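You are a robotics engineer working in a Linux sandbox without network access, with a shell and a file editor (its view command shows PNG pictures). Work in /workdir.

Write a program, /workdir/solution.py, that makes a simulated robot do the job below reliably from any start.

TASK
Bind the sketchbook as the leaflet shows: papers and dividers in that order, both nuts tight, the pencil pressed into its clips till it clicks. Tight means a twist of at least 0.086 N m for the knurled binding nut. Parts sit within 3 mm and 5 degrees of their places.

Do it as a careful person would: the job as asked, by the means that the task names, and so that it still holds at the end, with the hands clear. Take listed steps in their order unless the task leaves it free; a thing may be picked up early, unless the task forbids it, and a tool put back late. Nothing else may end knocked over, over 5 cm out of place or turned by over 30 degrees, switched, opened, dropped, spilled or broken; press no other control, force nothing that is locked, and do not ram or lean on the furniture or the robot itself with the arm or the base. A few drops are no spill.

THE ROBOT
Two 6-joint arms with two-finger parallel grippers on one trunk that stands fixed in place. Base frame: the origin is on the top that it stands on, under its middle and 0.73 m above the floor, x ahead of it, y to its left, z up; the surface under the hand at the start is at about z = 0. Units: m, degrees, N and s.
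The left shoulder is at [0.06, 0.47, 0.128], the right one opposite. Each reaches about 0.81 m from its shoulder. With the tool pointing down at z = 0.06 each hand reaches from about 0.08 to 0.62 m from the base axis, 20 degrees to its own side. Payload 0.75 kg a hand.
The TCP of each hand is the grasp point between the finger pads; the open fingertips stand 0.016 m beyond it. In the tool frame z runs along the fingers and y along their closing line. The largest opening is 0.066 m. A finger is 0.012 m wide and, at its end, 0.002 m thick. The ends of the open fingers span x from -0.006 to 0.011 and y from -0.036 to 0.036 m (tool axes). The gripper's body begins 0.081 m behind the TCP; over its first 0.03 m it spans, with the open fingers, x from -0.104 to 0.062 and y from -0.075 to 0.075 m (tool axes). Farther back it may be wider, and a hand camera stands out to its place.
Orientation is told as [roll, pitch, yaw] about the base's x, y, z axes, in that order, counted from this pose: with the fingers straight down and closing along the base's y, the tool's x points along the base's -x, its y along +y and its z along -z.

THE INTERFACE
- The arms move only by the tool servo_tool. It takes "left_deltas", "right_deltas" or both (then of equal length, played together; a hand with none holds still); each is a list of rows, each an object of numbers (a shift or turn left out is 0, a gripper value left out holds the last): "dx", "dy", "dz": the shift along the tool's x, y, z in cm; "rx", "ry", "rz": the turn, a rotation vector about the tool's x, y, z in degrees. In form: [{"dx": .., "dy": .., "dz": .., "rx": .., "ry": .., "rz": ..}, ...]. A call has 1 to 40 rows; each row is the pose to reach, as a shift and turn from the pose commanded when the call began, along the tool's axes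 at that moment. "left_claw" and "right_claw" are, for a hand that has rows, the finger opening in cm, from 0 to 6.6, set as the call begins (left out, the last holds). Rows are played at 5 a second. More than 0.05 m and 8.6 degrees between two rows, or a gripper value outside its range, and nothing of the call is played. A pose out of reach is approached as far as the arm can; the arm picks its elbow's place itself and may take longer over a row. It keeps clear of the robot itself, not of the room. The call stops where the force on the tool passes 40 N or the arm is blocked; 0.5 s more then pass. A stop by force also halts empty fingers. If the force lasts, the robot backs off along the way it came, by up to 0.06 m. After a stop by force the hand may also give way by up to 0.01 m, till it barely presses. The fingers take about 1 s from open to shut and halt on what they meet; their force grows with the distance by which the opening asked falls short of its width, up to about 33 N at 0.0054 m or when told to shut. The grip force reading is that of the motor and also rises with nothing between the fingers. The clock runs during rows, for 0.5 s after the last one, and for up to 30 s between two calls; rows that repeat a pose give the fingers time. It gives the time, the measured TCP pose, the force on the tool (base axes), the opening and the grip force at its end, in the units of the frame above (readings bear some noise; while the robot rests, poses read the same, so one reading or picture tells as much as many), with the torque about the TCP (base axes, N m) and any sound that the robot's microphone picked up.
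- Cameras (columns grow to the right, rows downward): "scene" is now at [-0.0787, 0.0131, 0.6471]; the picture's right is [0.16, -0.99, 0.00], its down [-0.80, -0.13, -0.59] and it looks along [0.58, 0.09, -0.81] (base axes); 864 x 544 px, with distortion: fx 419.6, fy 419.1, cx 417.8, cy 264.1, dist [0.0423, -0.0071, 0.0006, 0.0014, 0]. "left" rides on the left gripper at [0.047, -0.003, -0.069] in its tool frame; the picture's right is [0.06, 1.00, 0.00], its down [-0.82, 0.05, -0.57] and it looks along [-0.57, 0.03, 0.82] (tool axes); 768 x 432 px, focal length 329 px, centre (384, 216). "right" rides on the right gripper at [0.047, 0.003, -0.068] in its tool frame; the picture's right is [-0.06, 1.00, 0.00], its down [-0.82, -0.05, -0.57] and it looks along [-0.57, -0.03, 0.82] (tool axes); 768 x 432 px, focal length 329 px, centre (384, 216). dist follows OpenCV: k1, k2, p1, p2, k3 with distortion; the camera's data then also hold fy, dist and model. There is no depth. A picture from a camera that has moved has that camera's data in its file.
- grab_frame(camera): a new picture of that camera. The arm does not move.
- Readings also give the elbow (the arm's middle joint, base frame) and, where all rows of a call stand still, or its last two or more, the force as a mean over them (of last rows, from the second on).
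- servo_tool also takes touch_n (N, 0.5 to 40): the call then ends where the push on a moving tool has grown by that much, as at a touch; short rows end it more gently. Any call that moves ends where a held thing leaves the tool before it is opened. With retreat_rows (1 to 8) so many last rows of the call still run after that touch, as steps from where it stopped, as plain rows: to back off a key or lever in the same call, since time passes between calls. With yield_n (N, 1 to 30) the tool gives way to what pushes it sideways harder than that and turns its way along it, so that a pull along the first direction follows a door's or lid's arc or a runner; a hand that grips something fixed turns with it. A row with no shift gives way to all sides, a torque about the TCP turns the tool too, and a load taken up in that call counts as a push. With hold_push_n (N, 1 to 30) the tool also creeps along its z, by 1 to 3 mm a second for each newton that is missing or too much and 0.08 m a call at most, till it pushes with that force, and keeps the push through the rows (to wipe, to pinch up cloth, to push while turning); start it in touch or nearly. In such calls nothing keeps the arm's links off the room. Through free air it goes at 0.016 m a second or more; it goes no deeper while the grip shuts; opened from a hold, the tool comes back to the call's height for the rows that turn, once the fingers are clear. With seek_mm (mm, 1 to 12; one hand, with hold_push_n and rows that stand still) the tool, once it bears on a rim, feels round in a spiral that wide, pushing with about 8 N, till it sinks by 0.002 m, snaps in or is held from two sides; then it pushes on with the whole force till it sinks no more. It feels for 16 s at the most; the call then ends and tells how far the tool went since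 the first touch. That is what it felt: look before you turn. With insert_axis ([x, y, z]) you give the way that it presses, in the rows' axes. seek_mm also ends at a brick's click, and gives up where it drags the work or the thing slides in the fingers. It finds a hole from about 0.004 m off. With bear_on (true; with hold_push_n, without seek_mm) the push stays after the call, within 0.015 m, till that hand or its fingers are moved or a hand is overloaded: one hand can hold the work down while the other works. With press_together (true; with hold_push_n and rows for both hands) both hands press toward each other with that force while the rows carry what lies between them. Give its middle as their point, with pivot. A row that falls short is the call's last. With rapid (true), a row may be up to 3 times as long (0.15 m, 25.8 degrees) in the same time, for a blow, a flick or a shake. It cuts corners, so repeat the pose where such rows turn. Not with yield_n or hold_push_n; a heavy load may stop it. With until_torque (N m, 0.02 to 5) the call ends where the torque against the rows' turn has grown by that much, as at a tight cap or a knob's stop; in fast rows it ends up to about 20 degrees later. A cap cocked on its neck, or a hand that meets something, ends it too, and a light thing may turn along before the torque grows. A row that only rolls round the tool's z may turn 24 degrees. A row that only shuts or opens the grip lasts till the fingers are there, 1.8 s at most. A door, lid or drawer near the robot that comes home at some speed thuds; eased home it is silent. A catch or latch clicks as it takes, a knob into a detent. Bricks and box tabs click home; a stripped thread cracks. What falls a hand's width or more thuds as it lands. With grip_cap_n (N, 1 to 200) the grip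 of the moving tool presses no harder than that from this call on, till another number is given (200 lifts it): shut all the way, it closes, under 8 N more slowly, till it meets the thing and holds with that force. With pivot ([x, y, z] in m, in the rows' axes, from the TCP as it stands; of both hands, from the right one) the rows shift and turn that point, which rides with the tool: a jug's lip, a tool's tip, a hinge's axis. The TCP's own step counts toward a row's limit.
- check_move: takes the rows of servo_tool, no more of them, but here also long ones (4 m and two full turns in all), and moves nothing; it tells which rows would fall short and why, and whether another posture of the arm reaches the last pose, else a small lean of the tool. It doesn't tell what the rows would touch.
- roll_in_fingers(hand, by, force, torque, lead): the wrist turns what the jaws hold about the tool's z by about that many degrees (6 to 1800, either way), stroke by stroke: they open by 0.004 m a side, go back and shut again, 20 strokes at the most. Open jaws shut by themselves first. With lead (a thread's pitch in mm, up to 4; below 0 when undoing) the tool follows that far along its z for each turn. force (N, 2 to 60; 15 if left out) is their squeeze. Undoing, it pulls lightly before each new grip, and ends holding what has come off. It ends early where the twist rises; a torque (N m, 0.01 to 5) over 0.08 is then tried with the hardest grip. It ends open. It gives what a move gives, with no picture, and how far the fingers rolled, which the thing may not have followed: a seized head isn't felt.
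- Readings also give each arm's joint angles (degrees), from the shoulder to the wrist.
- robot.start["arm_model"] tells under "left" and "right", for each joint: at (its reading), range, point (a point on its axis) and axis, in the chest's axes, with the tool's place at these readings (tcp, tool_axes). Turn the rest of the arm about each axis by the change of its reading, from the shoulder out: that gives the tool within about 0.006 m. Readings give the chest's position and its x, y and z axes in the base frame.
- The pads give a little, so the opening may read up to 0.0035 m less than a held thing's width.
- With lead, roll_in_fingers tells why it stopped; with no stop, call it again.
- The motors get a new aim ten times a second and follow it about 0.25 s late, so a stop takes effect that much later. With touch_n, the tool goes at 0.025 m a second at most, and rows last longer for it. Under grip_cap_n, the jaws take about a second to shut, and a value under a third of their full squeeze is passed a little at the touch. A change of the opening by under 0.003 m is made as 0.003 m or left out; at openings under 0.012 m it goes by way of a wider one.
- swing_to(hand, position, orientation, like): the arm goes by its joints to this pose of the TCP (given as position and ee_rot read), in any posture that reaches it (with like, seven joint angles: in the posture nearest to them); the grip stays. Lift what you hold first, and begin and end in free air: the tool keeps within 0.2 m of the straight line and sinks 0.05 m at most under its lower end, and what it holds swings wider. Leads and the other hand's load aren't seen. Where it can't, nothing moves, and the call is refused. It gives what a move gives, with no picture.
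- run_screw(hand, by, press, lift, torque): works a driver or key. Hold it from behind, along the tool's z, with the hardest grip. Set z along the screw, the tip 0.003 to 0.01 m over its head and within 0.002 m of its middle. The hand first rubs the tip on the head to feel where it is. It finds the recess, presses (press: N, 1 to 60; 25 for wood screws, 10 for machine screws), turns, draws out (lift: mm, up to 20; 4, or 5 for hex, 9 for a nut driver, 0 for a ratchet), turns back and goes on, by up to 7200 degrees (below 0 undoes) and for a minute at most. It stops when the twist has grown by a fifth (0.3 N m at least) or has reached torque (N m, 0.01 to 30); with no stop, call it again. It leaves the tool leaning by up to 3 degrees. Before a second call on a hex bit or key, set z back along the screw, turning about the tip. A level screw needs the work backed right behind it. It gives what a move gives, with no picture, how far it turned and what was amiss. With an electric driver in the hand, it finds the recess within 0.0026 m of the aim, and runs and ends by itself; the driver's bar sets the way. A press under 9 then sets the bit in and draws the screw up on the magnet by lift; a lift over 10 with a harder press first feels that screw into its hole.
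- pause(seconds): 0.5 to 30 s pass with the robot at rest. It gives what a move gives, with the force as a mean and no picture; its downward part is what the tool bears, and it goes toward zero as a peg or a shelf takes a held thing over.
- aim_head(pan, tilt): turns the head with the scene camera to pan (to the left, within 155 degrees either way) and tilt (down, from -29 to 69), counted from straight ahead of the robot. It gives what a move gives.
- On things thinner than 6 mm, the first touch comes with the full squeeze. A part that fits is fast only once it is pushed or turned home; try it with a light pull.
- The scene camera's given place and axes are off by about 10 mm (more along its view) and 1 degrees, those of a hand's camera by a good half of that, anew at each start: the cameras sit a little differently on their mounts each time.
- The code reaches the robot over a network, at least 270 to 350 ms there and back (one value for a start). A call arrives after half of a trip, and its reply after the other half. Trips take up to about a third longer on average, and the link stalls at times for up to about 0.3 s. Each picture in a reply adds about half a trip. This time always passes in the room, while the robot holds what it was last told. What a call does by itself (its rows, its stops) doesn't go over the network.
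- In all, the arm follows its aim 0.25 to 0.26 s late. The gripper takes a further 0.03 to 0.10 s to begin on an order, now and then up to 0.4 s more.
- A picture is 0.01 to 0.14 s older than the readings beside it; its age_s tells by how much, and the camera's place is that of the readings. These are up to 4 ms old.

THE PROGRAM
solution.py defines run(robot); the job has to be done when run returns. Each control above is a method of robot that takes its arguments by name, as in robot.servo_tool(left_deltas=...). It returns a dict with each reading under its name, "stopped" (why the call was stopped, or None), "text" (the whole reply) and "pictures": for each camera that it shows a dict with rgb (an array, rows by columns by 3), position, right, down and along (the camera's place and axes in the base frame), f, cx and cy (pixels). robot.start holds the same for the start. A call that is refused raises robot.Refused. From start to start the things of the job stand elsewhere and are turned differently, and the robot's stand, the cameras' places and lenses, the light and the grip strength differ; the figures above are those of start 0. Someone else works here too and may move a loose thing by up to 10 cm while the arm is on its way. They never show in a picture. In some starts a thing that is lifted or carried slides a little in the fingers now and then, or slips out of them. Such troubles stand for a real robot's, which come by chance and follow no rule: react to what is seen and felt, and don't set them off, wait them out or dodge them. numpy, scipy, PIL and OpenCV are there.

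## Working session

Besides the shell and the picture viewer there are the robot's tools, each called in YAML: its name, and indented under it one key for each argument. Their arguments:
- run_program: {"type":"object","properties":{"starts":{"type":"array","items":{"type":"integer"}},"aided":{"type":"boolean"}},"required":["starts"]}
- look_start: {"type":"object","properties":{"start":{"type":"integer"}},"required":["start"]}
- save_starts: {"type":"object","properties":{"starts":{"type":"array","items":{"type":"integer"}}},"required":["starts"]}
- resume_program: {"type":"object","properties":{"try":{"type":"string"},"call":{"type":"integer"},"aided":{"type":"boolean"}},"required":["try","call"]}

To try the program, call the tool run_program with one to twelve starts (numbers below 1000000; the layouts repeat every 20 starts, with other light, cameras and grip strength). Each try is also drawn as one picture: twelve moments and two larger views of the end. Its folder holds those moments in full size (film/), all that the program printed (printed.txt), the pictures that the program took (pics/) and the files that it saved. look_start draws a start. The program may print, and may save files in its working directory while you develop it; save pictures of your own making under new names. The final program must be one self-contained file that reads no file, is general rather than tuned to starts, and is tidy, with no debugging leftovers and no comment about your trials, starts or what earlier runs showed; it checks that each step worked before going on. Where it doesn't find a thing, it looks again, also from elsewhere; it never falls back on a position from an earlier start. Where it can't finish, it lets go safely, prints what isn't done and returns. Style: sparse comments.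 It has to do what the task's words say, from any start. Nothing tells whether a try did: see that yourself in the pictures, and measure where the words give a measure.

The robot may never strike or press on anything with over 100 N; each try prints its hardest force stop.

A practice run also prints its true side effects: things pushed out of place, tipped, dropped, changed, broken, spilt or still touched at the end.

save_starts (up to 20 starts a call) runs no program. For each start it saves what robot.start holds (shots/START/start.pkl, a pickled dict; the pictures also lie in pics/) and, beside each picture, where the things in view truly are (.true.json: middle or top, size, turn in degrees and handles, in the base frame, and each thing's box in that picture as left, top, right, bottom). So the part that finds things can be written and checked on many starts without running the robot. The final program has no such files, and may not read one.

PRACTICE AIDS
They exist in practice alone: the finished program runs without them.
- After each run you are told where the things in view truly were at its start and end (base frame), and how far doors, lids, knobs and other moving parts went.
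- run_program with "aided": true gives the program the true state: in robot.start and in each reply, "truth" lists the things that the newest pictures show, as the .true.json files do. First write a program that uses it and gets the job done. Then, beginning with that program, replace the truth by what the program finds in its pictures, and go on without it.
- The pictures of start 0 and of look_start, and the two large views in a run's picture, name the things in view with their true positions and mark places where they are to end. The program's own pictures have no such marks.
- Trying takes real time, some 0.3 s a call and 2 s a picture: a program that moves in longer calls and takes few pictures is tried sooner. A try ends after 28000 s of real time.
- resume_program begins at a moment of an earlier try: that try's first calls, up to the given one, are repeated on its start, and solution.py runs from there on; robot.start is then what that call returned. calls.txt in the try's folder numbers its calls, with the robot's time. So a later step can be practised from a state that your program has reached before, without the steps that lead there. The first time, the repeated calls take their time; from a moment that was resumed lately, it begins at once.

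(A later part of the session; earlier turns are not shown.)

run_program:
  starts: [20,21,22,23,24,25,26,29,32,35,36,37]

```text
start 20: the program ran to its end; ended at 1505 s after 668 calls; force stops 0; side effects: none; picture: runs/042_start20/film.png
truly, at the start (base frame, m): back cover middle [0.323, -0.001, 0.025], turned -157.0 degrees; white paper block middle [0.346, 0.312, 0.03], turned -82.0 degrees; red divider card middle [0.358, -0.272, 0.027], turned -89.0 degrees; brown paper block middle [0.433, 0.324, 0.03], turned -82.0 degrees; yellow divider card middle [0.271, -0.273, 0.027], turned -89.0 degrees; black paper block middle [0.26, 0.301, 0.03], turned -82.0 degrees; front cover middle [0.445, -0.273, 0.033], turned -89.0 degrees; walnut spine strip middle [0.358, -0.148, 0.028], turned 1.0 degrees; knurled binding nut middle [0.154, 0.178, 0.007], turned -162.0 degrees; knurled binding nut middle [0.319, 0.183, 0.025], turned -82.0 degrees; orange pocket pencil middle [0.423, 0.196, 0.029], turned 8.0 degrees; cover parts board middle [0.364, -0.243, 0.016], turned -89.0 degrees; leaflet middle [0.619, 0.04, 0.133], turned -90.0 degrees; paper parts board middle [0.356, 0.283, 0.016], turned -82.0 degrees
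truly, at the end (base frame, m): back cover middle [0.226, 0.019, 0.025], turned -89.0 degrees; white paper block middle [0.226, 0.019, 0.008], turned -89.0 degrees; red divider card middle [0.226, 0.015, 0.013], turned -89.0 degrees; brown paper block middle [0.226, 0.019, 0.018], turned -89.0 degrees; yellow divider card middle [0.226, 0.015, 0.023], turned -89.0 degrees; black paper block middle [0.226, 0.02, 0.028], turned -89.0 degrees; front cover middle [0.226, 0.02, 0.038], turned -89.0 degrees; walnut spine strip middle [0.245, 0.019, 0.038], turned 91.0 degrees; knurled binding nut middle [0.246, -0.035, 0.046], turned 76.0 degrees; knurled binding nut middle [0.245, 0.075, 0.046], turned 44.0 degrees; orange pocket pencil middle [0.211, 0.019, 0.042], turned -90.0 degrees; paper parts board middle [0.356, 0.283, 0.016], turned -82.0 degrees; cover parts board middle [0.364, -0.243, 0.016], turned -89.0 degrees
running the right nut down: the nut is not between the fingers
tightening the left nut: the left arm was stopped: stopped in row 13 (left hand): the held thing left the tool; the commanded pose is now the measured one
tightening the left nut: the left arm was stopped: stopped in row 13 (left hand): the held thing left the tool; the commanded pose is now the measured one
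the left nut took a twist of 0.25 N m
the right nut took a twist of 0.19 N m
the sketchbook is bound

start 21: the program ran to its end; ended at 1358 s after 613 calls; force stops 0; side effects: none; picture: runs/042_start21/film.png
truly, at the start (base frame, m): back cover middle [0.324, 0.071, 0.025], turned -86.0 degrees; white paper block middle [0.342, 0.359, 0.03], turned -92.0 degrees; red divider card middle [0.361, -0.192, 0.027], turned -87.0 degrees; brown paper block middle [0.429, 0.355, 0.03], turned -92.0 degrees; yellow divider card middle [0.274, -0.196, 0.027], turned -87.0 degrees; black paper block middle [0.255, 0.362, 0.03], turned -92.0 degrees; front cover middle [0.448, -0.189, 0.033], turned -87.0 degrees; walnut spine strip middle [0.356, -0.068, 0.028], turned 3.0 degrees; knurled binding nut middle [0.238, 0.238, 0.025], turned -92.0 degrees; knurled binding nut middle [0.426, 0.196, 0.009], turned 52.0 degrees; orange pocket pencil middle [0.398, 0.232, 0.029], turned -2.0 degrees; cover parts board middle [0.366, -0.163, 0.016], turned -87.0 degrees; paper parts board middle [0.347, 0.329, 0.016], turned -92.0 degrees; leaflet middle [0.619, 0.09, 0.133], turned -90.0 degrees
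truly, at the end (base frame, m): back cover middle [0.203, 0.067, 0.025], turned -88.0 degrees; white paper block middle [0.203, 0.067, 0.008], turned -88.0 degrees; red divider card middle [0.203, 0.063, 0.013], turned -87.0 degrees; brown paper block middle [0.203, 0.067, 0.018], turned -87.0 degrees; yellow divider card middle [0.203, 0.063, 0.023], turned -87.0 degrees; black paper block middle [0.203, 0.068, 0.028], turned -87.0 degrees; front cover middle [0.203, 0.067, 0.038], turned -87.0 degrees; walnut spine strip middle [0.222, 0.068, 0.038], turned 93.0 degrees; knurled binding nut middle [0.22, 0.123, 0.046], turned -179.0 degrees; knurled binding nut middle [0.225, 0.013, 0.046], turned -14.0 degrees; orange pocket pencil middle [0.188, 0.066, 0.042], turned -88.0 degrees; paper parts board middle [0.347, 0.329, 0.016], turned -92.0 degrees; cover parts board middle [0.366, -0.163, 0.016], turned -87.0 degrees
the left nut took a twist of 0.21 N m
the right nut took a twist of 0.13 N m
the sketchbook is bound

start 22: the program ran to its end; ended at 1537 s after 711 calls; force stops 0; side effects: none; picture: runs/042_start22/film.png
truly, at the start (base frame, m): back cover middle [0.319, -0.018, 0.025], turned -166.0 degrees; white paper block middle [0.344, 0.305, 0.03], turned -90.0 degrees; red divider card middle [0.32, -0.248, 0.027], turned -95.0 degrees; brown paper block middle [0.431, 0.305, 0.03], turned -90.0 degrees; yellow divider card middle [0.233, -0.241, 0.027], turned -95.0 degrees; black paper block middle [0.257, 0.305, 0.03], turned -90.0 degrees; front cover middle [0.406, -0.257, 0.033], turned -95.0 degrees; walnut spine strip middle [0.332, -0.125, 0.028], turned -5.0 degrees; knurled binding nut middle [0.245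, 0.18, 0.025], turned -90.0 degrees; knurled binding nut middle [0.3, 0.18, 0.025], turned -90.0 degrees; orange pocket pencil middle [0.405, 0.18, 0.029], turned 0.0 degrees; cover parts board middle [0.328, -0.22, 0.016], turned -95.0 degrees; paper parts board middle [0.35, 0.275, 0.016], turned -90.0 degrees; leaflet middle [0.618, -0.012, 0.133], turned -90.0 degrees
truly, at the end (base frame, m): back cover middle [0.224, 0.03, 0.025], turned -90.0 degrees; white paper block middle [0.225, 0.03, 0.008], turned -90.0 degrees; red divider card middle [0.224, 0.025, 0.013], turned -90.0 degrees; brown paper block middle [0.225, 0.029, 0.018], turned -90.0 degrees; yellow divider card middle [0.225, 0.026, 0.023], turned -90.0 degrees; black paper block middle [0.225, 0.03, 0.028], turned -90.0 degrees; front cover middle [0.225, 0.03, 0.038], turned -90.0 degrees; walnut spine strip middle [0.244, 0.03, 0.038], turned 90.0 degrees; knurled binding nut middle [0.244, 0.084, 0.046], turned -155.0 degrees; knurled binding nut middle [0.244, -0.026, 0.046], turned 109.0 degrees; orange pocket pencil middle [0.21, 0.03, 0.042], turned -90.0 degrees; paper parts board middle [0.35, 0.275, 0.016], turned -90.0 degrees; cover parts board middle [0.328, -0.22, 0.016], turned -95.0 degrees
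stacking the yellow divider: the right arm was stopped: stopped in row 7 (right hand): the held thing left the tool; the commanded pose is now the measured one
stacking the yellow divider: the left arm was stopped: stopped in row 7 (left hand): the held thing left the tool; the commanded pose is now the measured one
stacking the yellow divider: the fingers missed the yellow divider
the left nut took a twist of 0.13 N m
the right nut took a twist of 0.14 N m
the sketchbook is bound

start 23: the program ran to its end; ended at 1731 s after 779 calls; force stops 0; side effects: none; picture: runs/042_start23/film.png
truly, at the start (base frame, m): back cover middle [0.312, 0.102, 0.025], turned 101.0 degrees; white paper block middle [0.339, 0.365, 0.03], turned -89.0 degrees; red divider card middle [0.346, -0.19, 0.027], turned -74.0 degrees; brown paper block middle [0.426, 0.367, 0.03], turned -89.0 degrees; yellow divider card middle [0.263, -0.213, 0.027], turned -74.0 degrees; black paper block middle [0.252, 0.363, 0.03], turned -89.0 degrees; front cover middle [0.43, -0.167, 0.033], turned -74.0 degrees; walnut spine strip middle [0.314, -0.07, 0.028], turned 16.0 degrees; knurled binding nut middle [0.243, 0.238, 0.025], turned -89.0 degrees; knurled binding nut middle [0.312, 0.259, 0.025], turned 79.0 degrees; orange pocket pencil middle [0.403, 0.242, 0.029], turned 1.0 degrees; cover parts board middle [0.344, -0.16, 0.016], turned -74.0 degrees; paper parts board middle [0.346, 0.335, 0.016], turned -89.0 degrees; leaflet middle [0.619, 0.09, 0.133], turned -90.0 degrees
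truly, at the end (base frame, m): back cover middle [0.216, 0.066, 0.025], turned -89.0 degrees; white paper block middle [0.216, 0.066, 0.008], turned -89.0 degrees; red divider card middle [0.216, 0.062, 0.013], turned -89.0 degrees; brown paper block middle [0.216, 0.066, 0.018], turned -89.0 degrees; yellow divider card middle [0.216, 0.062, 0.023], turned -89.0 degrees; black paper block middle [0.216, 0.067, 0.028], turned -89.0 degrees; front cover middle [0.216, 0.066, 0.038], turned -89.0 degrees; walnut spine strip middle [0.236, 0.067, 0.038], turned 91.0 degrees; knurled binding nut middle [0.235, 0.122, 0.046], turned 74.0 degrees; knurled binding nut middle [0.236, 0.012, 0.046], turned -159.0 degrees; orange pocket pencil middle [0.201, 0.066, 0.042], turned -89.0 degrees; paper parts board middle [0.346, 0.335, 0.016], turned -89.0 degrees; cover parts board middle [0.344, -0.16, 0.016], turned -74.0 degrees
the left nut took a twist of 0.26 N m
the right nut took a twist of 0.21 N m
clipping the pencil in: the pencil does not click into its clips
clipping the pencil in: the pencil is not in its place
clipping the pencil in: the fingers missed the pencil
clipping the pencil in: the book is not where it was
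clipping the pencil in: the fingers missed the pencil
not done: clipping the pencil in

start 24: the program ran to its end; ended at 633 s after 325 calls; force stops 0; side effects: none; picture: runs/042_start24/film.png
truly, at the start (base frame, m): back cover middle [0.271, 0.051, 0.025], turned -113.0 degrees; white paper block middle [0.303, 0.309, 0.03], turned -92.0 degrees; red divider card middle [0.286, -0.238, 0.027], turned -77.0 degrees; brown paper block middle [0.39, 0.306, 0.03], turned -92.0 degrees; yellow divider card middle [0.201, -0.257, 0.027], turned -77.0 degrees; black paper block middle [0.216, 0.312, 0.03], turned -92.0 degrees; front cover middle [0.371, -0.221, 0.033], turned -77.0 degrees; walnut spine strip middle [0.26, -0.117, 0.028], turned 13.0 degrees; knurled binding nut middle [0.2, 0.188, 0.025], turned -92.0 degrees; knurled binding nut middle [0.255, 0.186, 0.025], turned -92.0 degrees; orange pocket pencil middle [0.36, 0.182, 0.029], turned -2.0 degrees; cover parts board middle [0.285, -0.209, 0.016], turned -77.0 degrees; leaflet middle [0.567, 0.05, 0.133], turned -91.0 degrees; paper parts board middle [0.308, 0.279, 0.016], turned -92.0 degrees
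truly, at the end (base frame, m): back cover middle [0.223, 0.026, 0.025], turned -89.0 degrees; white paper block middle [0.223, 0.026, 0.008], turned -89.0 degrees; red divider card middle [0.223, 0.021, 0.013], turned -89.0 degrees; brown paper block middle [0.223, 0.026, 0.018], turned -89.0 degrees; yellow divider card middle [0.223, 0.022, 0.023], turned -89.0 degrees; black paper block middle [0.211, 0.233, 0.032], turned -89.0 degrees; front cover middle [0.371, -0.221, 0.033], turned -77.0 degrees; walnut spine strip middle [0.26, -0.117, 0.028], turned 13.0 degrees; knurled binding nut middle [0.255, 0.186, 0.025], turned -92.0 degrees; orange pocket pencil middle [0.36, 0.182, 0.029], turned -2.0 degrees; paper parts board middle [0.308, 0.279, 0.016], turned -92.0 degrees; cover parts board middle [0.285, -0.209, 0.016], turned -77.0 degrees
stacking the white block: the left arm was stopped: stopped in row 8 (left hand): the held thing left the tool; the commanded pose is now the measured one
stacking the black block: the left arm was stopped: stopped in row 10 (left hand): the held thing left the tool; the commanded pose is now the measured one
stacking the black block: the black block does not lie still
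stacking the black block: the black block does not lie still
stacking the black block: the black block does not lie still
stacking the black block: the black block does not lie still
not done: stacking the black block, stacking the front cover, stacking the spine strip, fitting the left nut, fitting the right nut, running the left nut down, running the right nut down, tightening the left nut, tightening the right nut, clipping the pencil in

start 25: the program ran to its end; ended at 1216 s after 557 calls; force stops 0; side effects: none; picture: runs/042_start25/film.png
truly, at the start (base frame, m): back cover middle [0.348, 0.095, 0.025], turned -100.0 degrees; white paper block middle [0.344, 0.371, 0.03], turned -84.0 degrees; red divider card middle [0.35, -0.213, 0.027], turned -88.0 degrees; brown paper block middle [0.431, 0.38, 0.03], turned -84.0 degrees; yellow divider card middle [0.263, -0.215, 0.027], turned -88.0 degrees; black paper block middle [0.258, 0.362, 0.03], turned -84.0 degrees; front cover middle [0.437, -0.211, 0.033], turned -88.0 degrees; walnut spine strip middle [0.348, -0.089, 0.028], turned 2.0 degrees; knurled binding nut middle [0.214, 0.24, 0.007], turned -95.0 degrees; knurled binding nut middle [0.314, 0.242, 0.025], turned -84.0 degrees; orange pocket pencil middle [0.418, 0.253, 0.029], turned 6.0 degrees; cover parts board middle [0.355, -0.183, 0.016], turned -88.0 degrees; leaflet middle [0.619, 0.09, 0.133], turned -90.0 degrees; paper parts board middle [0.354, 0.342, 0.016], turned -84.0 degrees
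truly, at the end (base frame, m): back cover middle [0.228, 0.064, 0.025], turned -91.0 degrees; white paper block middle [0.228, 0.063, 0.008], turned -91.0 degrees; red divider card middle [0.228, 0.059, 0.013], turned -91.0 degrees; brown paper block middle [0.228, 0.064, 0.018], turned -91.0 degrees; yellow divider card middle [0.228, 0.059, 0.023], turned -91.0 degrees; black paper block middle [0.228, 0.064, 0.028], turned -91.0 degrees; front cover middle [0.228, 0.064, 0.038], turned -91.0 degrees; walnut spine strip middle [0.247, 0.064, 0.038], turned 89.0 degrees; knurled binding nut middle [0.246, 0.008, 0.046], turned 76.0 degrees; knurled binding nut middle [0.248, 0.118, 0.046], turned 177.0 degrees; orange pocket pencil middle [0.213, 0.064, 0.042], turned -91.0 degrees; paper parts board middle [0.354, 0.342, 0.016], turned -84.0 degrees; cover parts board middle [0.355, -0.183, 0.016], turned -88.0 degrees
laying out the back cover: the left arm was stopped: stopped in row 8 (left hand): the held thing left the tool; the commanded pose is now the measured one
the left nut took a twist of 0.24 N m
the right nut took a twist of 0.16 N m
the sketchbook is bound

start 26: the program ran to its end; ended at 1376 s after 629 calls; force stops 0; side effects: none; picture: runs/042_start26/film.png
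truly, at the start (base frame, m): back cover middle [0.322, 0.049, 0.025], turned 81.0 degrees; white paper block middle [0.348, 0.352, 0.03], turned -89.0 degrees; red divider card middle [0.336, -0.27, 0.027], turned -73.0 degrees; brown paper block middle [0.435, 0.353, 0.03], turned -89.0 degrees; yellow divider card middle [0.253, -0.295, 0.027], turned -73.0 degrees; black paper block middle [0.261, 0.351, 0.03], turned -89.0 degrees; front cover middle [0.42, -0.246, 0.033], turned -73.0 degrees; walnut spine strip middle [0.301, -0.151, 0.028], turned 17.0 degrees; knurled binding nut middle [0.224, 0.234, 0.025], turned 60.0 degrees; knurled binding nut middle [0.321, 0.245, 0.025], turned 93.0 degrees; orange pocket pencil middle [0.41, 0.227, 0.029], turned 1.0 degrees; cover parts board middle [0.333, -0.24, 0.016], turned -73.0 degrees; paper parts board middle [0.354, 0.322, 0.016], turned -89.0 degrees; leaflet middle [0.617, 0.06, 0.133], turned -91.0 degrees
truly, at the end (base frame, m): back cover middle [0.224, 0.034, 0.025], turned -89.0 degrees; white paper block middle [0.225, 0.034, 0.008], turned -89.0 degrees; red divider card middle [0.225, 0.03, 0.013], turned -89.0 degrees; brown paper block middle [0.224, 0.034, 0.018], turned -89.0 degrees; yellow divider card middle [0.225, 0.03, 0.023], turned -89.0 degrees; black paper block middle [0.225, 0.034, 0.028], turned -89.0 degrees; front cover middle [0.224, 0.034, 0.038], turned -89.0 degrees; walnut spine strip middle [0.244, 0.034, 0.038], turned 91.0 degrees; knurled binding nut middle [0.242, 0.089, 0.046], turned -108.0 degrees; knurled binding nut middle [0.245, -0.021, 0.046], turned -152.0 degrees; orange pocket pencil middle [0.209, 0.033, 0.042], turned -88.0 degrees; paper parts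 board middle [0.354, 0.322, 0.016], turned -89.0 degrees; cover parts board middle [0.333, -0.24, 0.016], turned -73.0 degrees
stacking the yellow divider: the yellow divider does not lie still
tightening the left nut: the nut does not come tight
the left nut took a twist of 0.16 N m
the right nut took a twist of 0.17 N m
clipping the pencil in: the pencil is not in its place
the sketchbook is bound

start 29: the program ran to its end; ended at 1139 s after 514 calls; force stops 0; side effects: none; picture: runs/042_start29/film.png
truly, at the start (base frame, m): back cover middle [0.281, 0.041, 0.025], turned -79.0 degrees; white paper block middle [0.312, 0.334, 0.03], turned -89.0 degrees; red divider card middle [0.272, -0.239, 0.027], turned -84.0 degrees; brown paper block middle [0.399, 0.336, 0.03], turned -89.0 degrees; yellow divider card middle [0.186, -0.247, 0.027], turned -84.0 degrees; black paper block middle [0.225, 0.332, 0.03], turned -89.0 degrees; front cover middle [0.359, -0.231, 0.033], turned -84.0 degrees; walnut spine strip middle [0.261, -0.115, 0.028], turned 6.0 degrees; knurled binding nut middle [0.134, 0.185, 0.007], turned -110.0 degrees; knurled binding nut middle [0.257, 0.185, 0.025], turned -158.0 degrees; orange pocket pencil middle [0.376, 0.211, 0.029], turned 1.0 degrees; leaflet middle [0.569, 0.04, 0.133], turned -90.0 degrees; cover parts board middle [0.275, -0.209, 0.016], turned -84.0 degrees; paper parts board middle [0.319, 0.304, 0.016], turned -89.0 degrees
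truly, at the end (base frame, m): back cover middle [0.218, 0.023, 0.025], turned -95.0 degrees; white paper block middle [0.217, 0.023, 0.008], turned -95.0 degrees; red divider card middle [0.218, 0.018, 0.013], turned -95.0 degrees; brown paper block middle [0.218, 0.023, 0.018], turned -95.0 degrees; yellow divider card middle [0.218, 0.018, 0.023], turned -95.0 degrees; black paper block middle [0.218, 0.023, 0.028], turned -95.0 degrees; front cover middle [0.218, 0.023, 0.038], turned -95.0 degrees; walnut spine strip middle [0.237, 0.021, 0.038], turned 85.0 degrees; knurled binding nut middle [0.243, 0.076, 0.046], turned 162.0 degrees; knurled binding nut middle [0.232, -0.034, 0.046], turned -43.0 degrees; orange pocket pencil middle [0.203, 0.024, 0.042], turned -95.0 degrees; paper parts board middle [0.319, 0.304, 0.016], turned -89.0 degrees; cover parts board middle [0.275, -0.209, 0.016], turned -84.0 degrees
the left nut took a twist of 0.21 N m
the right nut took a twist of 0.20 N m
the sketchbook is bound

start 32: the program ran to its end; ended at 1149 s after 535 calls; force stops 0; side effects: none; picture: runs/042_start32/film.png
truly, at the start (base frame, m): back cover middle [0.342, -0.022, 0.025], turned 148.0 degrees; white paper block middle [0.351, 0.28, 0.03], turned -87.0 degrees; red divider card middle [0.318, -0.321, 0.027], turned -72.0 degrees; brown paper block middle [0.438, 0.285, 0.03], turned -87.0 degrees; yellow divider card middle [0.235, -0.347, 0.027], turned -72.0 degrees; black paper block middle [0.265, 0.276, 0.03], turned -87.0 degrees; front cover middle [0.401, -0.296, 0.033], turned -72.0 degrees; walnut spine strip middle [0.281, -0.203, 0.028], turned 18.0 degrees; knurled binding nut middle [0.183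, 0.137, 0.007], turned 34.0 degrees; knurled binding nut middle [0.314, 0.153, 0.025], turned -87.0 degrees; orange pocket pencil middle [0.419, 0.159, 0.029], turned 3.0 degrees; cover parts board middle [0.315, -0.292, 0.016], turned -72.0 degrees; paper parts board middle [0.359, 0.251, 0.016], turned -87.0 degrees; leaflet middle [0.619, -0.01, 0.133], turned -90.0 degrees
truly, at the end (base frame, m): back cover middle [0.219, 0.015, 0.025], turned -91.0 degrees; white paper block middle [0.22, 0.015, 0.008], turned -91.0 degrees; red divider card middle [0.219, 0.011, 0.013], turned -91.0 degrees; brown paper block middle [0.22, 0.015, 0.018], turned -91.0 degrees; yellow divider card middle [0.22, 0.011, 0.023], turned -91.0 degrees; black paper block middle [0.22, 0.015, 0.028], turned -91.0 degrees; front cover middle [0.219, 0.016, 0.039], turned -91.0 degrees; walnut spine strip middle [0.239, 0.015, 0.038], turned 89.0 degrees; knurled binding nut middle [0.185, 0.138, 0.007], turned 35.0 degrees; knurled binding nut middle [0.239, 0.079, 0.05], turned -128.0 degrees; orange pocket pencil middle [0.419, 0.159, 0.029], turned 3.0 degrees; cover parts board middle [0.315, -0.292, 0.016], turned -72.0 degrees; paper parts board middle [0.359, 0.251, 0.016], turned -87.0 degrees
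stacking the yellow divider: the yellow divider does not lie still
stacking the yellow divider: the yellow divider does not lie still
stacking the yellow divider: the yellow divider does not lie still
fitting the left nut: the nut does not sit on its post
fitting the left nut: the posts are not where they were
fitting the left nut: the posts are not where they were
fitting the left nut: the posts are not where they were
fitting the left nut: the posts are not where they were
not done: fitting the left nut, fitting the right nut, running the left nut down, running the right nut down, tightening the left nut, tightening the right nut, clipping the pencil in

start 35: the program ran to its end; ended at 1515 s after 697 calls; force stops 0; side effects: none; picture: runs/042_start35/film.png
truly, at the start (base frame, m): back cover middle [0.311, 0.02, 0.025], turned -65.0 degrees; white paper block middle [0.332, 0.297, 0.03], turned -95.0 degrees; red divider card middle [0.327, -0.242, 0.027], turned -93.0 degrees; brown paper block middle [0.419, 0.29, 0.03], turned -95.0 degrees; yellow divider card middle [0.24, -0.237, 0.027], turned -93.0 degrees; black paper block middle [0.246, 0.304, 0.03], turned -95.0 degrees; front cover middle [0.414, -0.248, 0.033], turned -93.0 degrees; walnut spine strip middle [0.335, -0.118, 0.028], turned -3.0 degrees; knurled binding nut middle [0.223, 0.181, 0.025], turned -95.0 degrees; knurled binding nut middle [0.402, 0.105, 0.007], turned -139.0 degrees; orange pocket pencil middle [0.383, 0.167, 0.029], turned -5.0 degrees; paper parts board middle [0.336, 0.267, 0.016], turned -95.0 degrees; leaflet middle [0.605, 0.059, 0.133], turned -87.0 degrees; cover parts board middle [0.335, -0.213, 0.016], turned -93.0 degrees
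truly, at the end (base frame, m): back cover middle [0.236, 0.044, 0.025], turned -80.0 degrees; white paper block middle [0.236, 0.044, 0.008], turned -80.0 degrees; red divider card middle [0.237, 0.04, 0.013], turned -80.0 degrees; brown paper block middle [0.236, 0.045, 0.018], turned -80.0 degrees; yellow divider card middle [0.237, 0.04, 0.023], turned -80.0 degrees; black paper block middle [0.236, 0.044, 0.028], turned -80.0 degrees; front cover middle [0.236, 0.044, 0.038], turned -80.0 degrees; walnut spine strip middle [0.254, 0.048, 0.038], turned 100.0 degrees; knurled binding nut middle [0.245, 0.102, 0.046], turned 93.0 degrees; knurled binding nut middle [0.265, -0.007, 0.046], turned -6.0 degrees; orange pocket pencil middle [0.221, 0.042, 0.042], turned -80.0 degrees; paper parts board middle [0.336, 0.267, 0.016], turned -95.0 degrees; cover parts board middle [0.335, -0.213, 0.016], turned -93.0 degrees
tightening the left nut: the fingers lost the nut
the left nut took a twist of 0.19 N m
the right nut took a twist of 0.18 N m
the sketchbook is bound

start 36: the program ran to its end; ended at 1333 s after 600 calls; force stops 0; side effects: none; picture: runs/042_start36/film.png
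truly, at the start (base frame, m): back cover middle [0.317, -0.005, 0.025], turned -49.0 degrees; white paper block middle [0.31, 0.292, 0.03], turned -68.0 degrees; red divider card middle [0.34, -0.268, 0.027], turned -83.0 degrees; brown paper block middle [0.391, 0.325, 0.03], turned -68.0 degrees; yellow divider card middle [0.253, -0.279, 0.027], turned -83.0 degrees; black paper block middle [0.23, 0.259, 0.03], turned -68.0 degrees; front cover middle [0.426, -0.259, 0.033], turned -83.0 degrees; walnut spine strip middle [0.326, -0.145, 0.028], turned 7.0 degrees; knurled binding nut middle [0.224, 0.132, 0.007], turned 80.0 degrees; knurled binding nut middle [0.317, 0.16, 0.025], turned -68.0 degrees; orange pocket pencil middle [0.414, 0.2, 0.029], turned 22.0 degrees; cover parts board middle [0.342, -0.239, 0.016], turned -83.0 degrees; paper parts board middle [0.327, 0.266, 0.016], turned -68.0 degrees; leaflet middle [0.619, -0.01, 0.133], turned -90.0 degrees
truly, at the end (base frame, m): back cover middle [0.182, 0.026, 0.025], turned -90.0 degrees; white paper block middle [0.182, 0.025, 0.008], turned -90.0 degrees; red divider card middle [0.181, 0.021, 0.013], turned -90.0 degrees; brown paper block middle [0.181, 0.025, 0.018], turned -90.0 degrees; yellow divider card middle [0.181, 0.021, 0.023], turned -90.0 degrees; black paper block middle [0.181, 0.025, 0.028], turned -90.0 degrees; front cover middle [0.181, 0.026, 0.038], turned -90.0 degrees; walnut spine strip middle [0.201, 0.025, 0.038], turned 90.0 degrees; knurled binding nut middle [0.201, -0.029, 0.046], turned 155.0 degrees; knurled binding nut middle [0.201, 0.081, 0.046], turned -176.0 degrees; orange pocket pencil middle [0.166, 0.026, 0.042], turned -90.0 degrees; paper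 parts board middle [0.327, 0.266, 0.016], turned -68.0 degrees; cover parts board middle [0.342, -0.239, 0.016], turned -83.0 degrees
laying out the back cover: the right arm was stopped: stopped in row 6 (right hand): the held thing left the tool; the commanded pose is now the measured one
stacking the black block: the black block does not lie still
the left nut took a twist of 0.21 N m
the right nut took a twist of 0.18 N m
the sketchbook is bound

start 37: the program ran to its end; ended at 883 s after 439 calls; force stops 0; side effects: none; picture: runs/042_start37/film.png
truly, at the start (base frame, m): back cover middle [0.337, 0.077, 0.025], turned -14.0 degrees; white paper block middle [0.351, 0.359, 0.03], turned -93.0 degrees; red divider card middle [0.299, -0.205, 0.027], turned -87.0 degrees; brown paper block middle [0.437, 0.353, 0.03], turned -93.0 degrees; yellow divider card middle [0.212, -0.21, 0.027], turned -87.0 degrees; black paper block middle [0.264, 0.364, 0.03], turned -93.0 degrees; front cover middle [0.386, -0.201, 0.033], turned -87.0 degrees; walnut spine strip middle [0.294, -0.081, 0.028], turned 3.0 degrees; knurled binding nut middle [0.154, 0.232, 0.007], turned 129.0 degrees; knurled binding nut middle [0.299, 0.236, 0.025], turned -93.0 degrees; orange pocket pencil middle [0.404, 0.23, 0.029], turned -3.0 degrees; cover parts board middle [0.304, -0.176, 0.016], turned -87.0 degrees; paper parts board middle [0.355, 0.328, 0.016], turned -93.0 degrees; leaflet middle [0.619, 0.09, 0.133], turned -90.0 degrees
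truly, at the end (base frame, m): back cover middle [0.224, 0.072, 0.025], turned -96.0 degrees; white paper block middle [0.224, 0.072, 0.008], turned -96.0 degrees; red divider card middle [0.223, 0.068, 0.013], turned -96.0 degrees; brown paper block middle [0.224, 0.072, 0.018], turned -96.0 degrees; yellow divider card middle [0.223, 0.069, 0.023], turned -96.0 degrees; black paper block middle [0.224, 0.073, 0.028], turned -96.0 degrees; front cover middle [0.224, 0.073, 0.039], turned -96.0 degrees; walnut spine strip middle [0.243, 0.071, 0.038], turned 84.0 degrees; knurled binding nut middle [0.252, 0.123, 0.052], turned 78.0 degrees; knurled binding nut middle [0.237, 0.016, 0.051], turned -144.0 degrees; orange pocket pencil middle [0.404, 0.23, 0.029], turned -3.0 degrees; paper parts board middle [0.355, 0.328, 0.016], turned -93.0 degrees; cover parts board middle [0.304, -0.176, 0.016], turned -87.0 degrees
running the left nut down: the nut is not on its post
running the left nut down: the fingers lost the nut
running the left nut down: the nut is not on its post
running the left nut down: the nut is not on its post
running the left nut down: the nut is not between the fingers
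not done: running the left nut down, running the right nut down, tightening the left nut, tightening the right nut, clipping the pencil in
```

```bash
cd /workdir && cat src/h_pencil.py && awk '/MARK tightening the right/{f=1} f' runs/042_start23/log.txt | cut -c1-200
```

```text
class Clipping:
    """Lays the pencil on its clips, tip toward the tabs, and presses it in."""

    def __init__(self, bench):
        self.bench, self.book = bench, bench.book
        self.arm, self.held = bench.left, None

    def __call__(self, again):
        self.bench.square_book(self.arm)
        lies = self.see_on_book() if self.held is not None else None
        for _ in range(4):
            if self.in_place(lies, 3 * MM if self.clicked() else 2 * MM):
                if self.clicked() or self.press():
                    return check(self.in_place(self.see_on_book(), 3 * MM), 'the pencil is not in its place')
            self.pick(self.find() if lies is None else self.book.pose @ lies)
            self.lay()
            lies = self.see_on_book()
        raise Trouble('the pencil does not click into its clips')

    @staticmethod
    def in_place(lies, within):
        return lies is not None and np.abs(lies[:3, 3] - CLIPPED)[:2].max() < within and abs(yaw_of(lies)) < 3 * DEG

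    def clicked(self):
        return self.held is not None and any(sound in self.arm.heard for sound in ('snap', 'click'))

    def look_across(self, thing):
        """A picture in which a long thing runs from side to side, so that both its ends show."""
        bench, arm = self.bench, self.arm
        ways = [hand_down([*thing[:2, 3], 0.11], yaw_of(thing) + k * 90 * DEG) @ frame(-EX * 0.012) for k in (1, -1)]
        ways = [T for T in ways if bench.fits(arm, T, bench.leaflet)]
        check(ways, 'the pencil is out of reach')
        bench.travel(arm, min(ways, key=lambda T: abs(arm.solve(T)[5])))
        return arm.look()

    def find(self):
        bench = self.bench
        bench.survey()
        score, pencil = find_pencil(bench.scene, np.array([0.3, 0, 0.025]), (0.24, 0.52), np.arange(-90, 90, 2) * DEG, 2 * MM)
        log('pencil', score, pencil[:3, 3] * 1e3, yaw_of(pencil) / DEG)  #D
        check(score > 0.3, 'the pencil is not in sight')
        self.arm = bench.nearer(pencil[:3, 3])
        view, yaws = self.look_across(pencil), yaw_of(pencil) + np.arange(-8, 8.5) * DEG

        def match(z):
            score, guess = find_pencil(view, np.r_[pencil[:2, 3], z], (0.04, 0.04), yaws)
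            return score, fit_pencil(view, guess, spread(8, 4, 0.5, 3))
        rough = max((match(z * MM)[1] for z in (4, 13, 22, 29, 42)), key=lambda found: found.share)
        score, found = match(rough.pose[2, 3])
        log('  pencil', score, found.share, rough.pose[2, 3] * 1e3, found.pose[:3, 3] * 1e3, rotvec(found.pose[:3, :3]) / DEG)  #D
        keep('pencil', view, T=found.pose, shape='pencil_outline')  #D
        check(score > 0.3 and found.share > 0.55, 'the pencil is not where it was')
        return level(found.pose, max(found.pose[2, 3], PENCIL_RADIUS))

    def pick(self, pencil):
        arm = self.arm

        def grip_pose():
            below = min(4.5 * MM, pencil[2, 3] - 0.5 * MM)
            return hand_down(pencil[:3, 3] + EZ * (TIP - below), yaw_of(turned(pencil, arm.sign < 0)))
        self.bench.travel(arm, shifted(grip_pose(), EZ * 0.028))
        view = arm.look()
        found = fit_pencil(view, pencil, spread(3, 0.5, 0.5, 3))
        log('  along', found.share, gap(pencil, found.pose) * U6)  #D
        keep('pencil', view, T=found.pose, shape='pencil_outline')  #D
        check(found.share > 0.5, 'the pencil is not where it was')
        pencil = level(found.pose, pencil[2, 3])
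        arm.grip(20 * MM)
        arm.land(grip_pose(), short=0.5 * MM)
        log('  at', arm.miss(grip_pose()) * U6)  #D
        self.held = inv(arm.tool) @ pencil
        self.held[1, 3], arm.heard = 0, ''
        arm.seize(2 * PENCIL_RADIUS, 200, 'pencil')

    def over(self, z):
        return self.book.pose @ frame(CLIPPED + EZ * z) @ inv(self.held)

    def see_held(self):
        arm, view = self.arm, self.arm.look()
        found = fit_pencil(view, arm.tool @ self.held, spread(1, 1.5, 2, 2))
        log('  held', found.share, gap(self.held, inv(arm.tool) @ found.pose) * U6)  #D
        keep('pencil held', view, T=found.pose, shape='pencil_outline')  #D
        check(arm.opening > 4 * MM and found.share > 0.4, 'the pencil is not in the fingers')
        view.hide(apply(found.pose, PENCIL_BOX))
        return view

    def lay(self):
        arm, book = self.arm, self.book
        self.bench.travel(arm, self.over(55 * MM) @ frame(EX * 0.05), 0.09)
        self.bench.see_book(arm, view=self.see_held())
        arm.move(self.over(16 * MM), pace=0.015)
        view = self.see_held()
        found = fit(view, book.shape, book.pose, spread(2, 1, 0.5, 1), (6, 3.5, 2.5))
        log('  close', found.share, gap(book.pose, found.pose) * U6)  #D
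        keep('close', view, T=found.pose, n=8, nuts=dict(book.nuts))  #D
        book.pose = level(found.pose, 0)
        goal = self.over(2 * MM)
        arm.land(goal, self.held[:3, 3], 0.5 * MM, 1.5 * MM, 12 * MM)
        log('  laid', arm.miss(goal) * U6, truth('pencil', 'front'))  #D
        arm.release(18 * MM)
        arm.move(raised(arm.tool, 0.085), pace=0.012)
        arm.grip(OPEN)

    def see_on_book(self):
        """The pencil's pose in the book's frame if it lies about along its clips; else None."""
        view = self.look_across(self.book.pose)
        self.bench.see_book(self.arm, view=view)
        wish = self.book.pose @ frame(CLIPPED)
        score, guess = find_pencil(view, wish[:3, 3], (0.025, 0.025), yaw_of(wish) + np.arange(-10, 10.5) * DEG)
        found = fit_pencil(view, guess, spread(3, 0.5, 0.3, 2))
        pose = inv(self.book.pose) @ found.pose
        log('  on book', score, found.share, pose[:3, 3] * 1e3, rotvec(pose[:3, :3]) / DEG, truth('pencil', 'front'))  #D
        keep('on book', view, T=found.pose, shape='pencil_outline')  #D
        return level(pose, pose[2, 3]) if score > 0.4 and found.share > 0.55 else None

    def press(self):
        """Presses ever harder with the ends of both fingers, which lie across the pencil; gives whether it clicked."""
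        arm = self.arm
        tips, hand = np.array([3.5 * MM, 0, TIP]), frame([0, 0, 0], arm.tool[:3, :3])
        goal = shifted(hand, apply(self.book.pose, CLIPPED + EZ * PENCIL_RADIUS) - apply(hand, tips))
        arm.grip(16 * MM)
        arm.land(goal, tips, 1.5 * MM, 2 * MM)
        for push in (16, 24, 31):
            if not self.clicked():
                arm.press(push)
                log('  press', push, arm.miss(goal, tips) * U6, arm.reply[arm.side + '_force'], truth('pencil'))  #D
        arm.move(shifted(arm.tool, EZ * 0.03), pace=0.01)
        arm.grip(OPEN)
        return self.clicked()
1115 39.9m #105 MARK tightening the right nut call 498
1136 40.1m #106 book 0.73 0.79 [-2.10 0.02 0.71 0.48 0.31 1.83] [0.12 0.12 -0.30 0.66 3.93 0.68]
1147 40.2m #106 leaflet 522.00
1147 40.2m #107 pencil 0.85 [395.5 246.3 25.0] 2.00
1155 40.3m #107   pencil 0.67 0.94 28.43 [389.3 239.4 28.5] [0.00 -0.08 0.54]
1162 40.4m #108   along 0.93 [0.09 -0.93 0.59 -0.00 0.01 -0.21]
1172 40.5m #109   at [0.23 -0.02 0.71 0.23 -0.11 -0.13]
1174 40.5m #109   seized pencil 6.80 33.20
1180 40.7m #109   held 0.88 [0.56 -0.19 -3.65 -0.04 2.93 -0.17]
1180 40.7m #111 book 0.49 0.69 [-0.01 -0.27 0.90 0.59 0.86 0.58] [0.12 0.12 -0.30 0.66 3.93 0.68]
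1183 40.7m #111   held 0.96 [0.49 -0.16 -3.67 -0.03 3.03 -0.23]
1183 40.7m #112   close 0.75 [-0.19 0.14 1.29 0.56 0.63 -0.84]
1192 40.8m #113   laid [0.21 0.02 -0.66 0.35 -0.05 -0.14] []
1204 41.0m #114 book 0.77 0.72 [0.34 -0.20 0.63 0.81 0.24 0.55] [0.12 0.12 -0.30 0.66 3.93 0.68]
1204 41.0m #114   on book 0.48 0.76 [-16.3 -15.1 42.1] [-0.00 0.00 179.9] []
1210 41.1m #115   along 0.59 [-0.26 -0.93 0.09 0.02 0.00 -0.22]
1225 41.2m #116   at [0.23 0.34 0.33 0.15 -0.20 -0.05]
1226 41.3m #116   seized pencil 6.80 33.10
1237 41.5m #116   held 0.67 [0.03 -0.34 -1.89 -0.03 2.55 0.01]
1237 41.5m #118 book 0.49 0.68 [-0.01 -0.31 0.98 0.59 0.67 0.35] [0.12 0.12 -0.30 0.66 3.93 0.68]
1241 41.6m #118   held 0.82 [0.01 -0.31 -2.77 -0.01 3.72 0.06]
1241 41.6m #119   close 0.68 [-0.32 -0.04 0.96 0.66 0.16 -0.50]
1256 41.9m #120   laid [0.43 0.71 -1.39 0.18 -0.04 0.25] []
1268 42.0m #121 book 0.76 0.68 [-0.39 0.38 0.75 0.35 0.31 -0.14] [0.12 0.12 -0.30 0.66 3.93 0.68]
1268 42.0m #121   on book 0.70 0.79 [0.07 -14.9 42.1] [-0.00 -0.01 -0.11] []
1277 42.4m #122   press 16 [2.40 0.34 -0.35 -0.31 -0.30 -0.10] [0.60 -1.40 14.5] []
1279 42.6m #122   press 24 [2.64 0.55 -0.17 -0.32 -0.39 -0.20] [-0.60 2.60 22.8] []
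1281 42.7m #122   press 31 [2.74 0.69 -0.05 -0.22 -0.39 -0.20] [1.30 -2.00 31.1] []
1291 43.0m #122   along 0.62 [-0.71 -0.88 0.19 -0.03 -0.00 0.27]
1304 43.1m #123   at [0.18 1.25 0.26 -0.08 -0.13 -0.07]
1306 43.2m #123   seized pencil 6.80 33.00
1309 43.3m #123   held 0.80 [0.19 -0.30 -3.47 0.00 3.67 0.01]
1309 43.3m #125 book 0.50 0.65 [0.53 -0.49 0.79 0.59 0.45 1.25] [0.12 0.12 -0.30 0.66 3.93 0.68]
1312 43.4m #125   held 0.77 [0.28 -0.28 -3.57 -0.01 3.70 0.00]
1312 43.4m #126   close 0.69 [-1.39 0.33 0.97 0.42 0.29 -0.99]
1321 43.5m #127   laid [0.52 0.13 -1.00 -0.50 -0.30 -0.08] []
1333 43.7m #128 book 0.76 0.68 [0.38 0.15 0.38 0.82 0.29 0.15] [0.12 0.12 -0.30 0.66 3.93 0.68]
1333 43.7m #128   on book 0.78 0.65 [-15.9 -15.2 42.0] [-0.01 0.00 179.9] []
1339 43.8m #129   along 0.68 [-0.48 -0.84 0.26 0.06 0.00 -0.21]
1350 44.1m #130   at [0.97 -1.42 1.28 -0.57 -0.06 0.05]
1352 44.4m #130   seized pencil 6.80 33.10
1363 44.7m #130   held 0.92 [0.53 -0.17 -3.10 0.02 2.62 -0.13]
1363 44.7m #132 book 0.51 0.67 [-0.44 -0.34 0.68 0.54 0.67 0.48] [0.12 0.12 -0.30 0.66 3.93 0.68]
1366 44.7m #132   held 0.95 [0.46 -0.13 -3.30 0.02 2.94 -0.17]
1366 44.7m #133   close 0.71 [-0.74 0.19 1.30 0.54 0.44 -0.81]
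1379 45.0m #134   laid [-0.08 -0.56 -0.19 -0.44 -0.62 -0.18] []
1390 45.1m #135 book 0.78 0.71 [0.14 -0.18 0.47 0.82 0.32 0.35] [0.12 0.12 -0.30 0.66 3.93 0.68]
1390 45.2m #135   on book 0.70 0.75 [-1.61 -15.0 41.9] [-0.00 -0.01 -0.00] []
1390 45.2m #136 PRINT clipping the pencil in: the pencil does not click into its clips
1411 45.4m #137 book 0.68 0.78 [0.55 1.18 1.13 0.60 -0.02 -0.25] [0.12 0.12 -0.30 0.66 3.93 0.68]
1417 45.5m #138 book 0.76 0.71 [-0.68 -0.92 0.62 0.86 0.32 0.24] [0.12 0.12 -0.30 0.66 3.93 0.68]
1417 45.5m #138   on book 0.80 0.74 [-1.60 -15.0 42.1] [0.00 0.00 -0.06] []
1428 45.8m #139   press 16 [-0.19 1.42 -0.45 0.20 -0.20 -0.19] [0.20 0.80 12.5] []
1430 46.0m #139 HEARD snap
1430 46.0m #139   press 24 [-0.05 1.34 -0.36 0.20 -0.30 -0.29] [-1.40 4.60 17.3] []
1436 46.2m #140 book 0.76 0.71 [-0.19 0.59 0.62 0.79 0.29 -0.12] [0.12 0.12 -0.30 0.66 3.93 0.68]
1436 46.2m #140   on book 0.31 0.77 [-0.50 -15.0 42.1] [0.00 -0.01 0.02] []
1436 46.2m #141 PRINT clipping the pencil in: the pencil is not in its place
1456 46.4m #142 book 0.69 0.79 [0.38 0.90 1.04 0.56 -0.07 -0.15] [0.12 0.12 -0.30 0.66 3.93 0.68]
1462 46.5m #143 book 0.76 0.71 [-0.38 -1.02 0.69 -0.07 -0.20 -0.10] [0.12 0.12 -0.30 0.66 3.93 0.68]
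1462 46.5m #143   on book 0.29 0.76 [-0.37 -14.9 41.9] [0.00 -0.03 0.39] []
1471 46.6m #144 leaflet 522.00
1471 46.6m #145 pencil 0.84 [204.3 56.5 25.0] -88.00
1479 46.7m #145   pencil 0.55 0.66 20.02 [241.6 50.3 25.0] [0.01 0.01 -89.5]
1485 46.8m #146   along 0.64 [0.03 0.93 -0.05 0.01 0.00 0.03]
1508 50.4m #147   at [-1.88 6.14 -18.7 1.01 -0.27 -0.36]
1510 50.6m #147   seized pencil 0.00 26.00
1510 50.6m #147 PRINT clipping the pencil in: the fingers missed the pencil
1526 50.8m #148 book 0.70 0.77 [3.98 -4.06 1.33 0.62 -0.11 -0.43] [0.12 0.12 -0.30 0.66 3.93 0.68]
1532 50.9m #149 book 0.76 0.68 [-0.31 -1.41 0.95 0.07 -0.28 -0.17] [0.12 0.12 -0.30 0.66 3.93 0.68]
1532 50.9m #149   on book 0.45 0.78 [-0.34 -14.8 42.2] [0.00 0.03 0.30] []
1545 51.1m #150   press 16 [1.78 0.99 -0.39 -0.30 -0.22 0.20] [-0.60 0.50 12.5] []
1547 51.2m #150   press 24 [2.02 1.20 -0.41 -0.30 -0.32 0.20] [-2.80 9.50 15.8] []
1548 51.4m #150   press 31 [2.21 1.29 -0.31 -0.30 -0.32 0.20] [2.50 -1.40 30.4] []
1558 51.6m #150   along 0.63 [-0.44 -0.76 0.30 -0.02 -0.00 0.00]
1567 51.7m #151   at [0.08 -0.76 0.42 -0.46 -0.16 -0.07]
1569 51.9m #151   seized pencil 6.80 33.20
1571 52.2m #151   held 0.93 [0.59 -0.12 -2.94 0.01 2.91 -0.16]
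1571 52.2m #153 book 0.37 0.36 [-8.76 16.5 3.34 -0.04 0.20 0.89] [0.12 0.12 -0.30 0.66 3.93 0.68]
1571 52.2m #153 PRINT clipping the pencil in: the book is not where it was
1593 53.0m #154 book 0.67 0.78 [-1.03 1.12 0.65 0.57 0.19 0.52] [0.12 0.12 -0.30 0.66 3.93 0.68]
1599 53.1m #155 book 0.75 0.68 [-0.20 -0.93 0.23 0.86 0.27 0.18] [0.12 0.12 -0.30 0.66 3.93 0.68]
1599 53.1m #155   on book 0.63 0.80 [-0.46 -14.9 41.9] [-0.00 -0.02 0.00] []
1610 53.3m #156   press 16 [0.50 0.70 -0.48 0.09 -0.20 -0.09] [-1.20 2.30 11.5] []
1612 53.5m #156   press 24 [0.79 0.75 -0.29 0.19 -0.41 -0.09] [2.70 -9.00 27.4] []
1613 53.7m #156   press 31 [1.18 0.85 -0.19 0.19 -0.40 -0.09] [4.10 -10.9 34.5] []
1624 53.9m #156   along 0.56 [-0.46 -0.83 0.23 0.01 -0.00 -0.19]
1636 54.0m #157   at [-0.33 1.11 0.74 0.02 -0.14 -0.26]
1638 54.2m #157   seized pencil 6.80 32.20
1640 54.5m #157   held 0.91 [0.44 -0.17 -3.75 0.01 2.71 -0.26]
1640 54.5m #159 book 0.37 0.47 [-8.48 19.9 -2.98 -0.40 -0.11 0.06] [0.12 0.12 -0.30 0.66 3.93 0.68]
1644 54.8m #159   held 0.92 [0.46 -0.16 -3.67 0.02 2.61 -0.31]
1644 54.8m #160   close 0.33 [-1.04 0.42 1.80 0.25 -0.03 -0.07]
1652 55.5m #161   laid [0.47 0.73 -0.23 0.48 0.04 0.04] []
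1664 55.7m #162 book 0.78 0.70 [-1.06 -0.69 0.47 0.73 0.22 0.36] [0.12 0.12 -0.30 0.66 3.93 0.68]
1664 55.7m #162   on book 0.27 0.83 [-15.5 -14.9 42.1] [0.03 0.00 -180.0] []
1672 55.8m #163 leaflet 522.00
1672 55.8m #164 pencil 0.85 [194.3 72.5 25.0] -88.00
1680 55.9m #164   pencil 0.55 0.64 22.93 [234.5 64.7 23.4] [-0.01 -0.01 -89.4]
1687 56.0m #165   along 0.57 [0.18 -0.78 -0.01 -0.00 0.00 -0.12]
1709 59.5m #166   at [-2.69 5.02 -20.4 2.70 0.04 -0.79]
1711 59.7m #166   seized pencil 0.00 24.20
1711 59.7m #166 PRINT clipping the pencil in: the fingers missed the pencil
1731 61.2m #166 PRINT not done: clipping the pencil in
wall Tue Dec 29 11:49:18 2026 Tue Dec 29 12:50:31 2026
```

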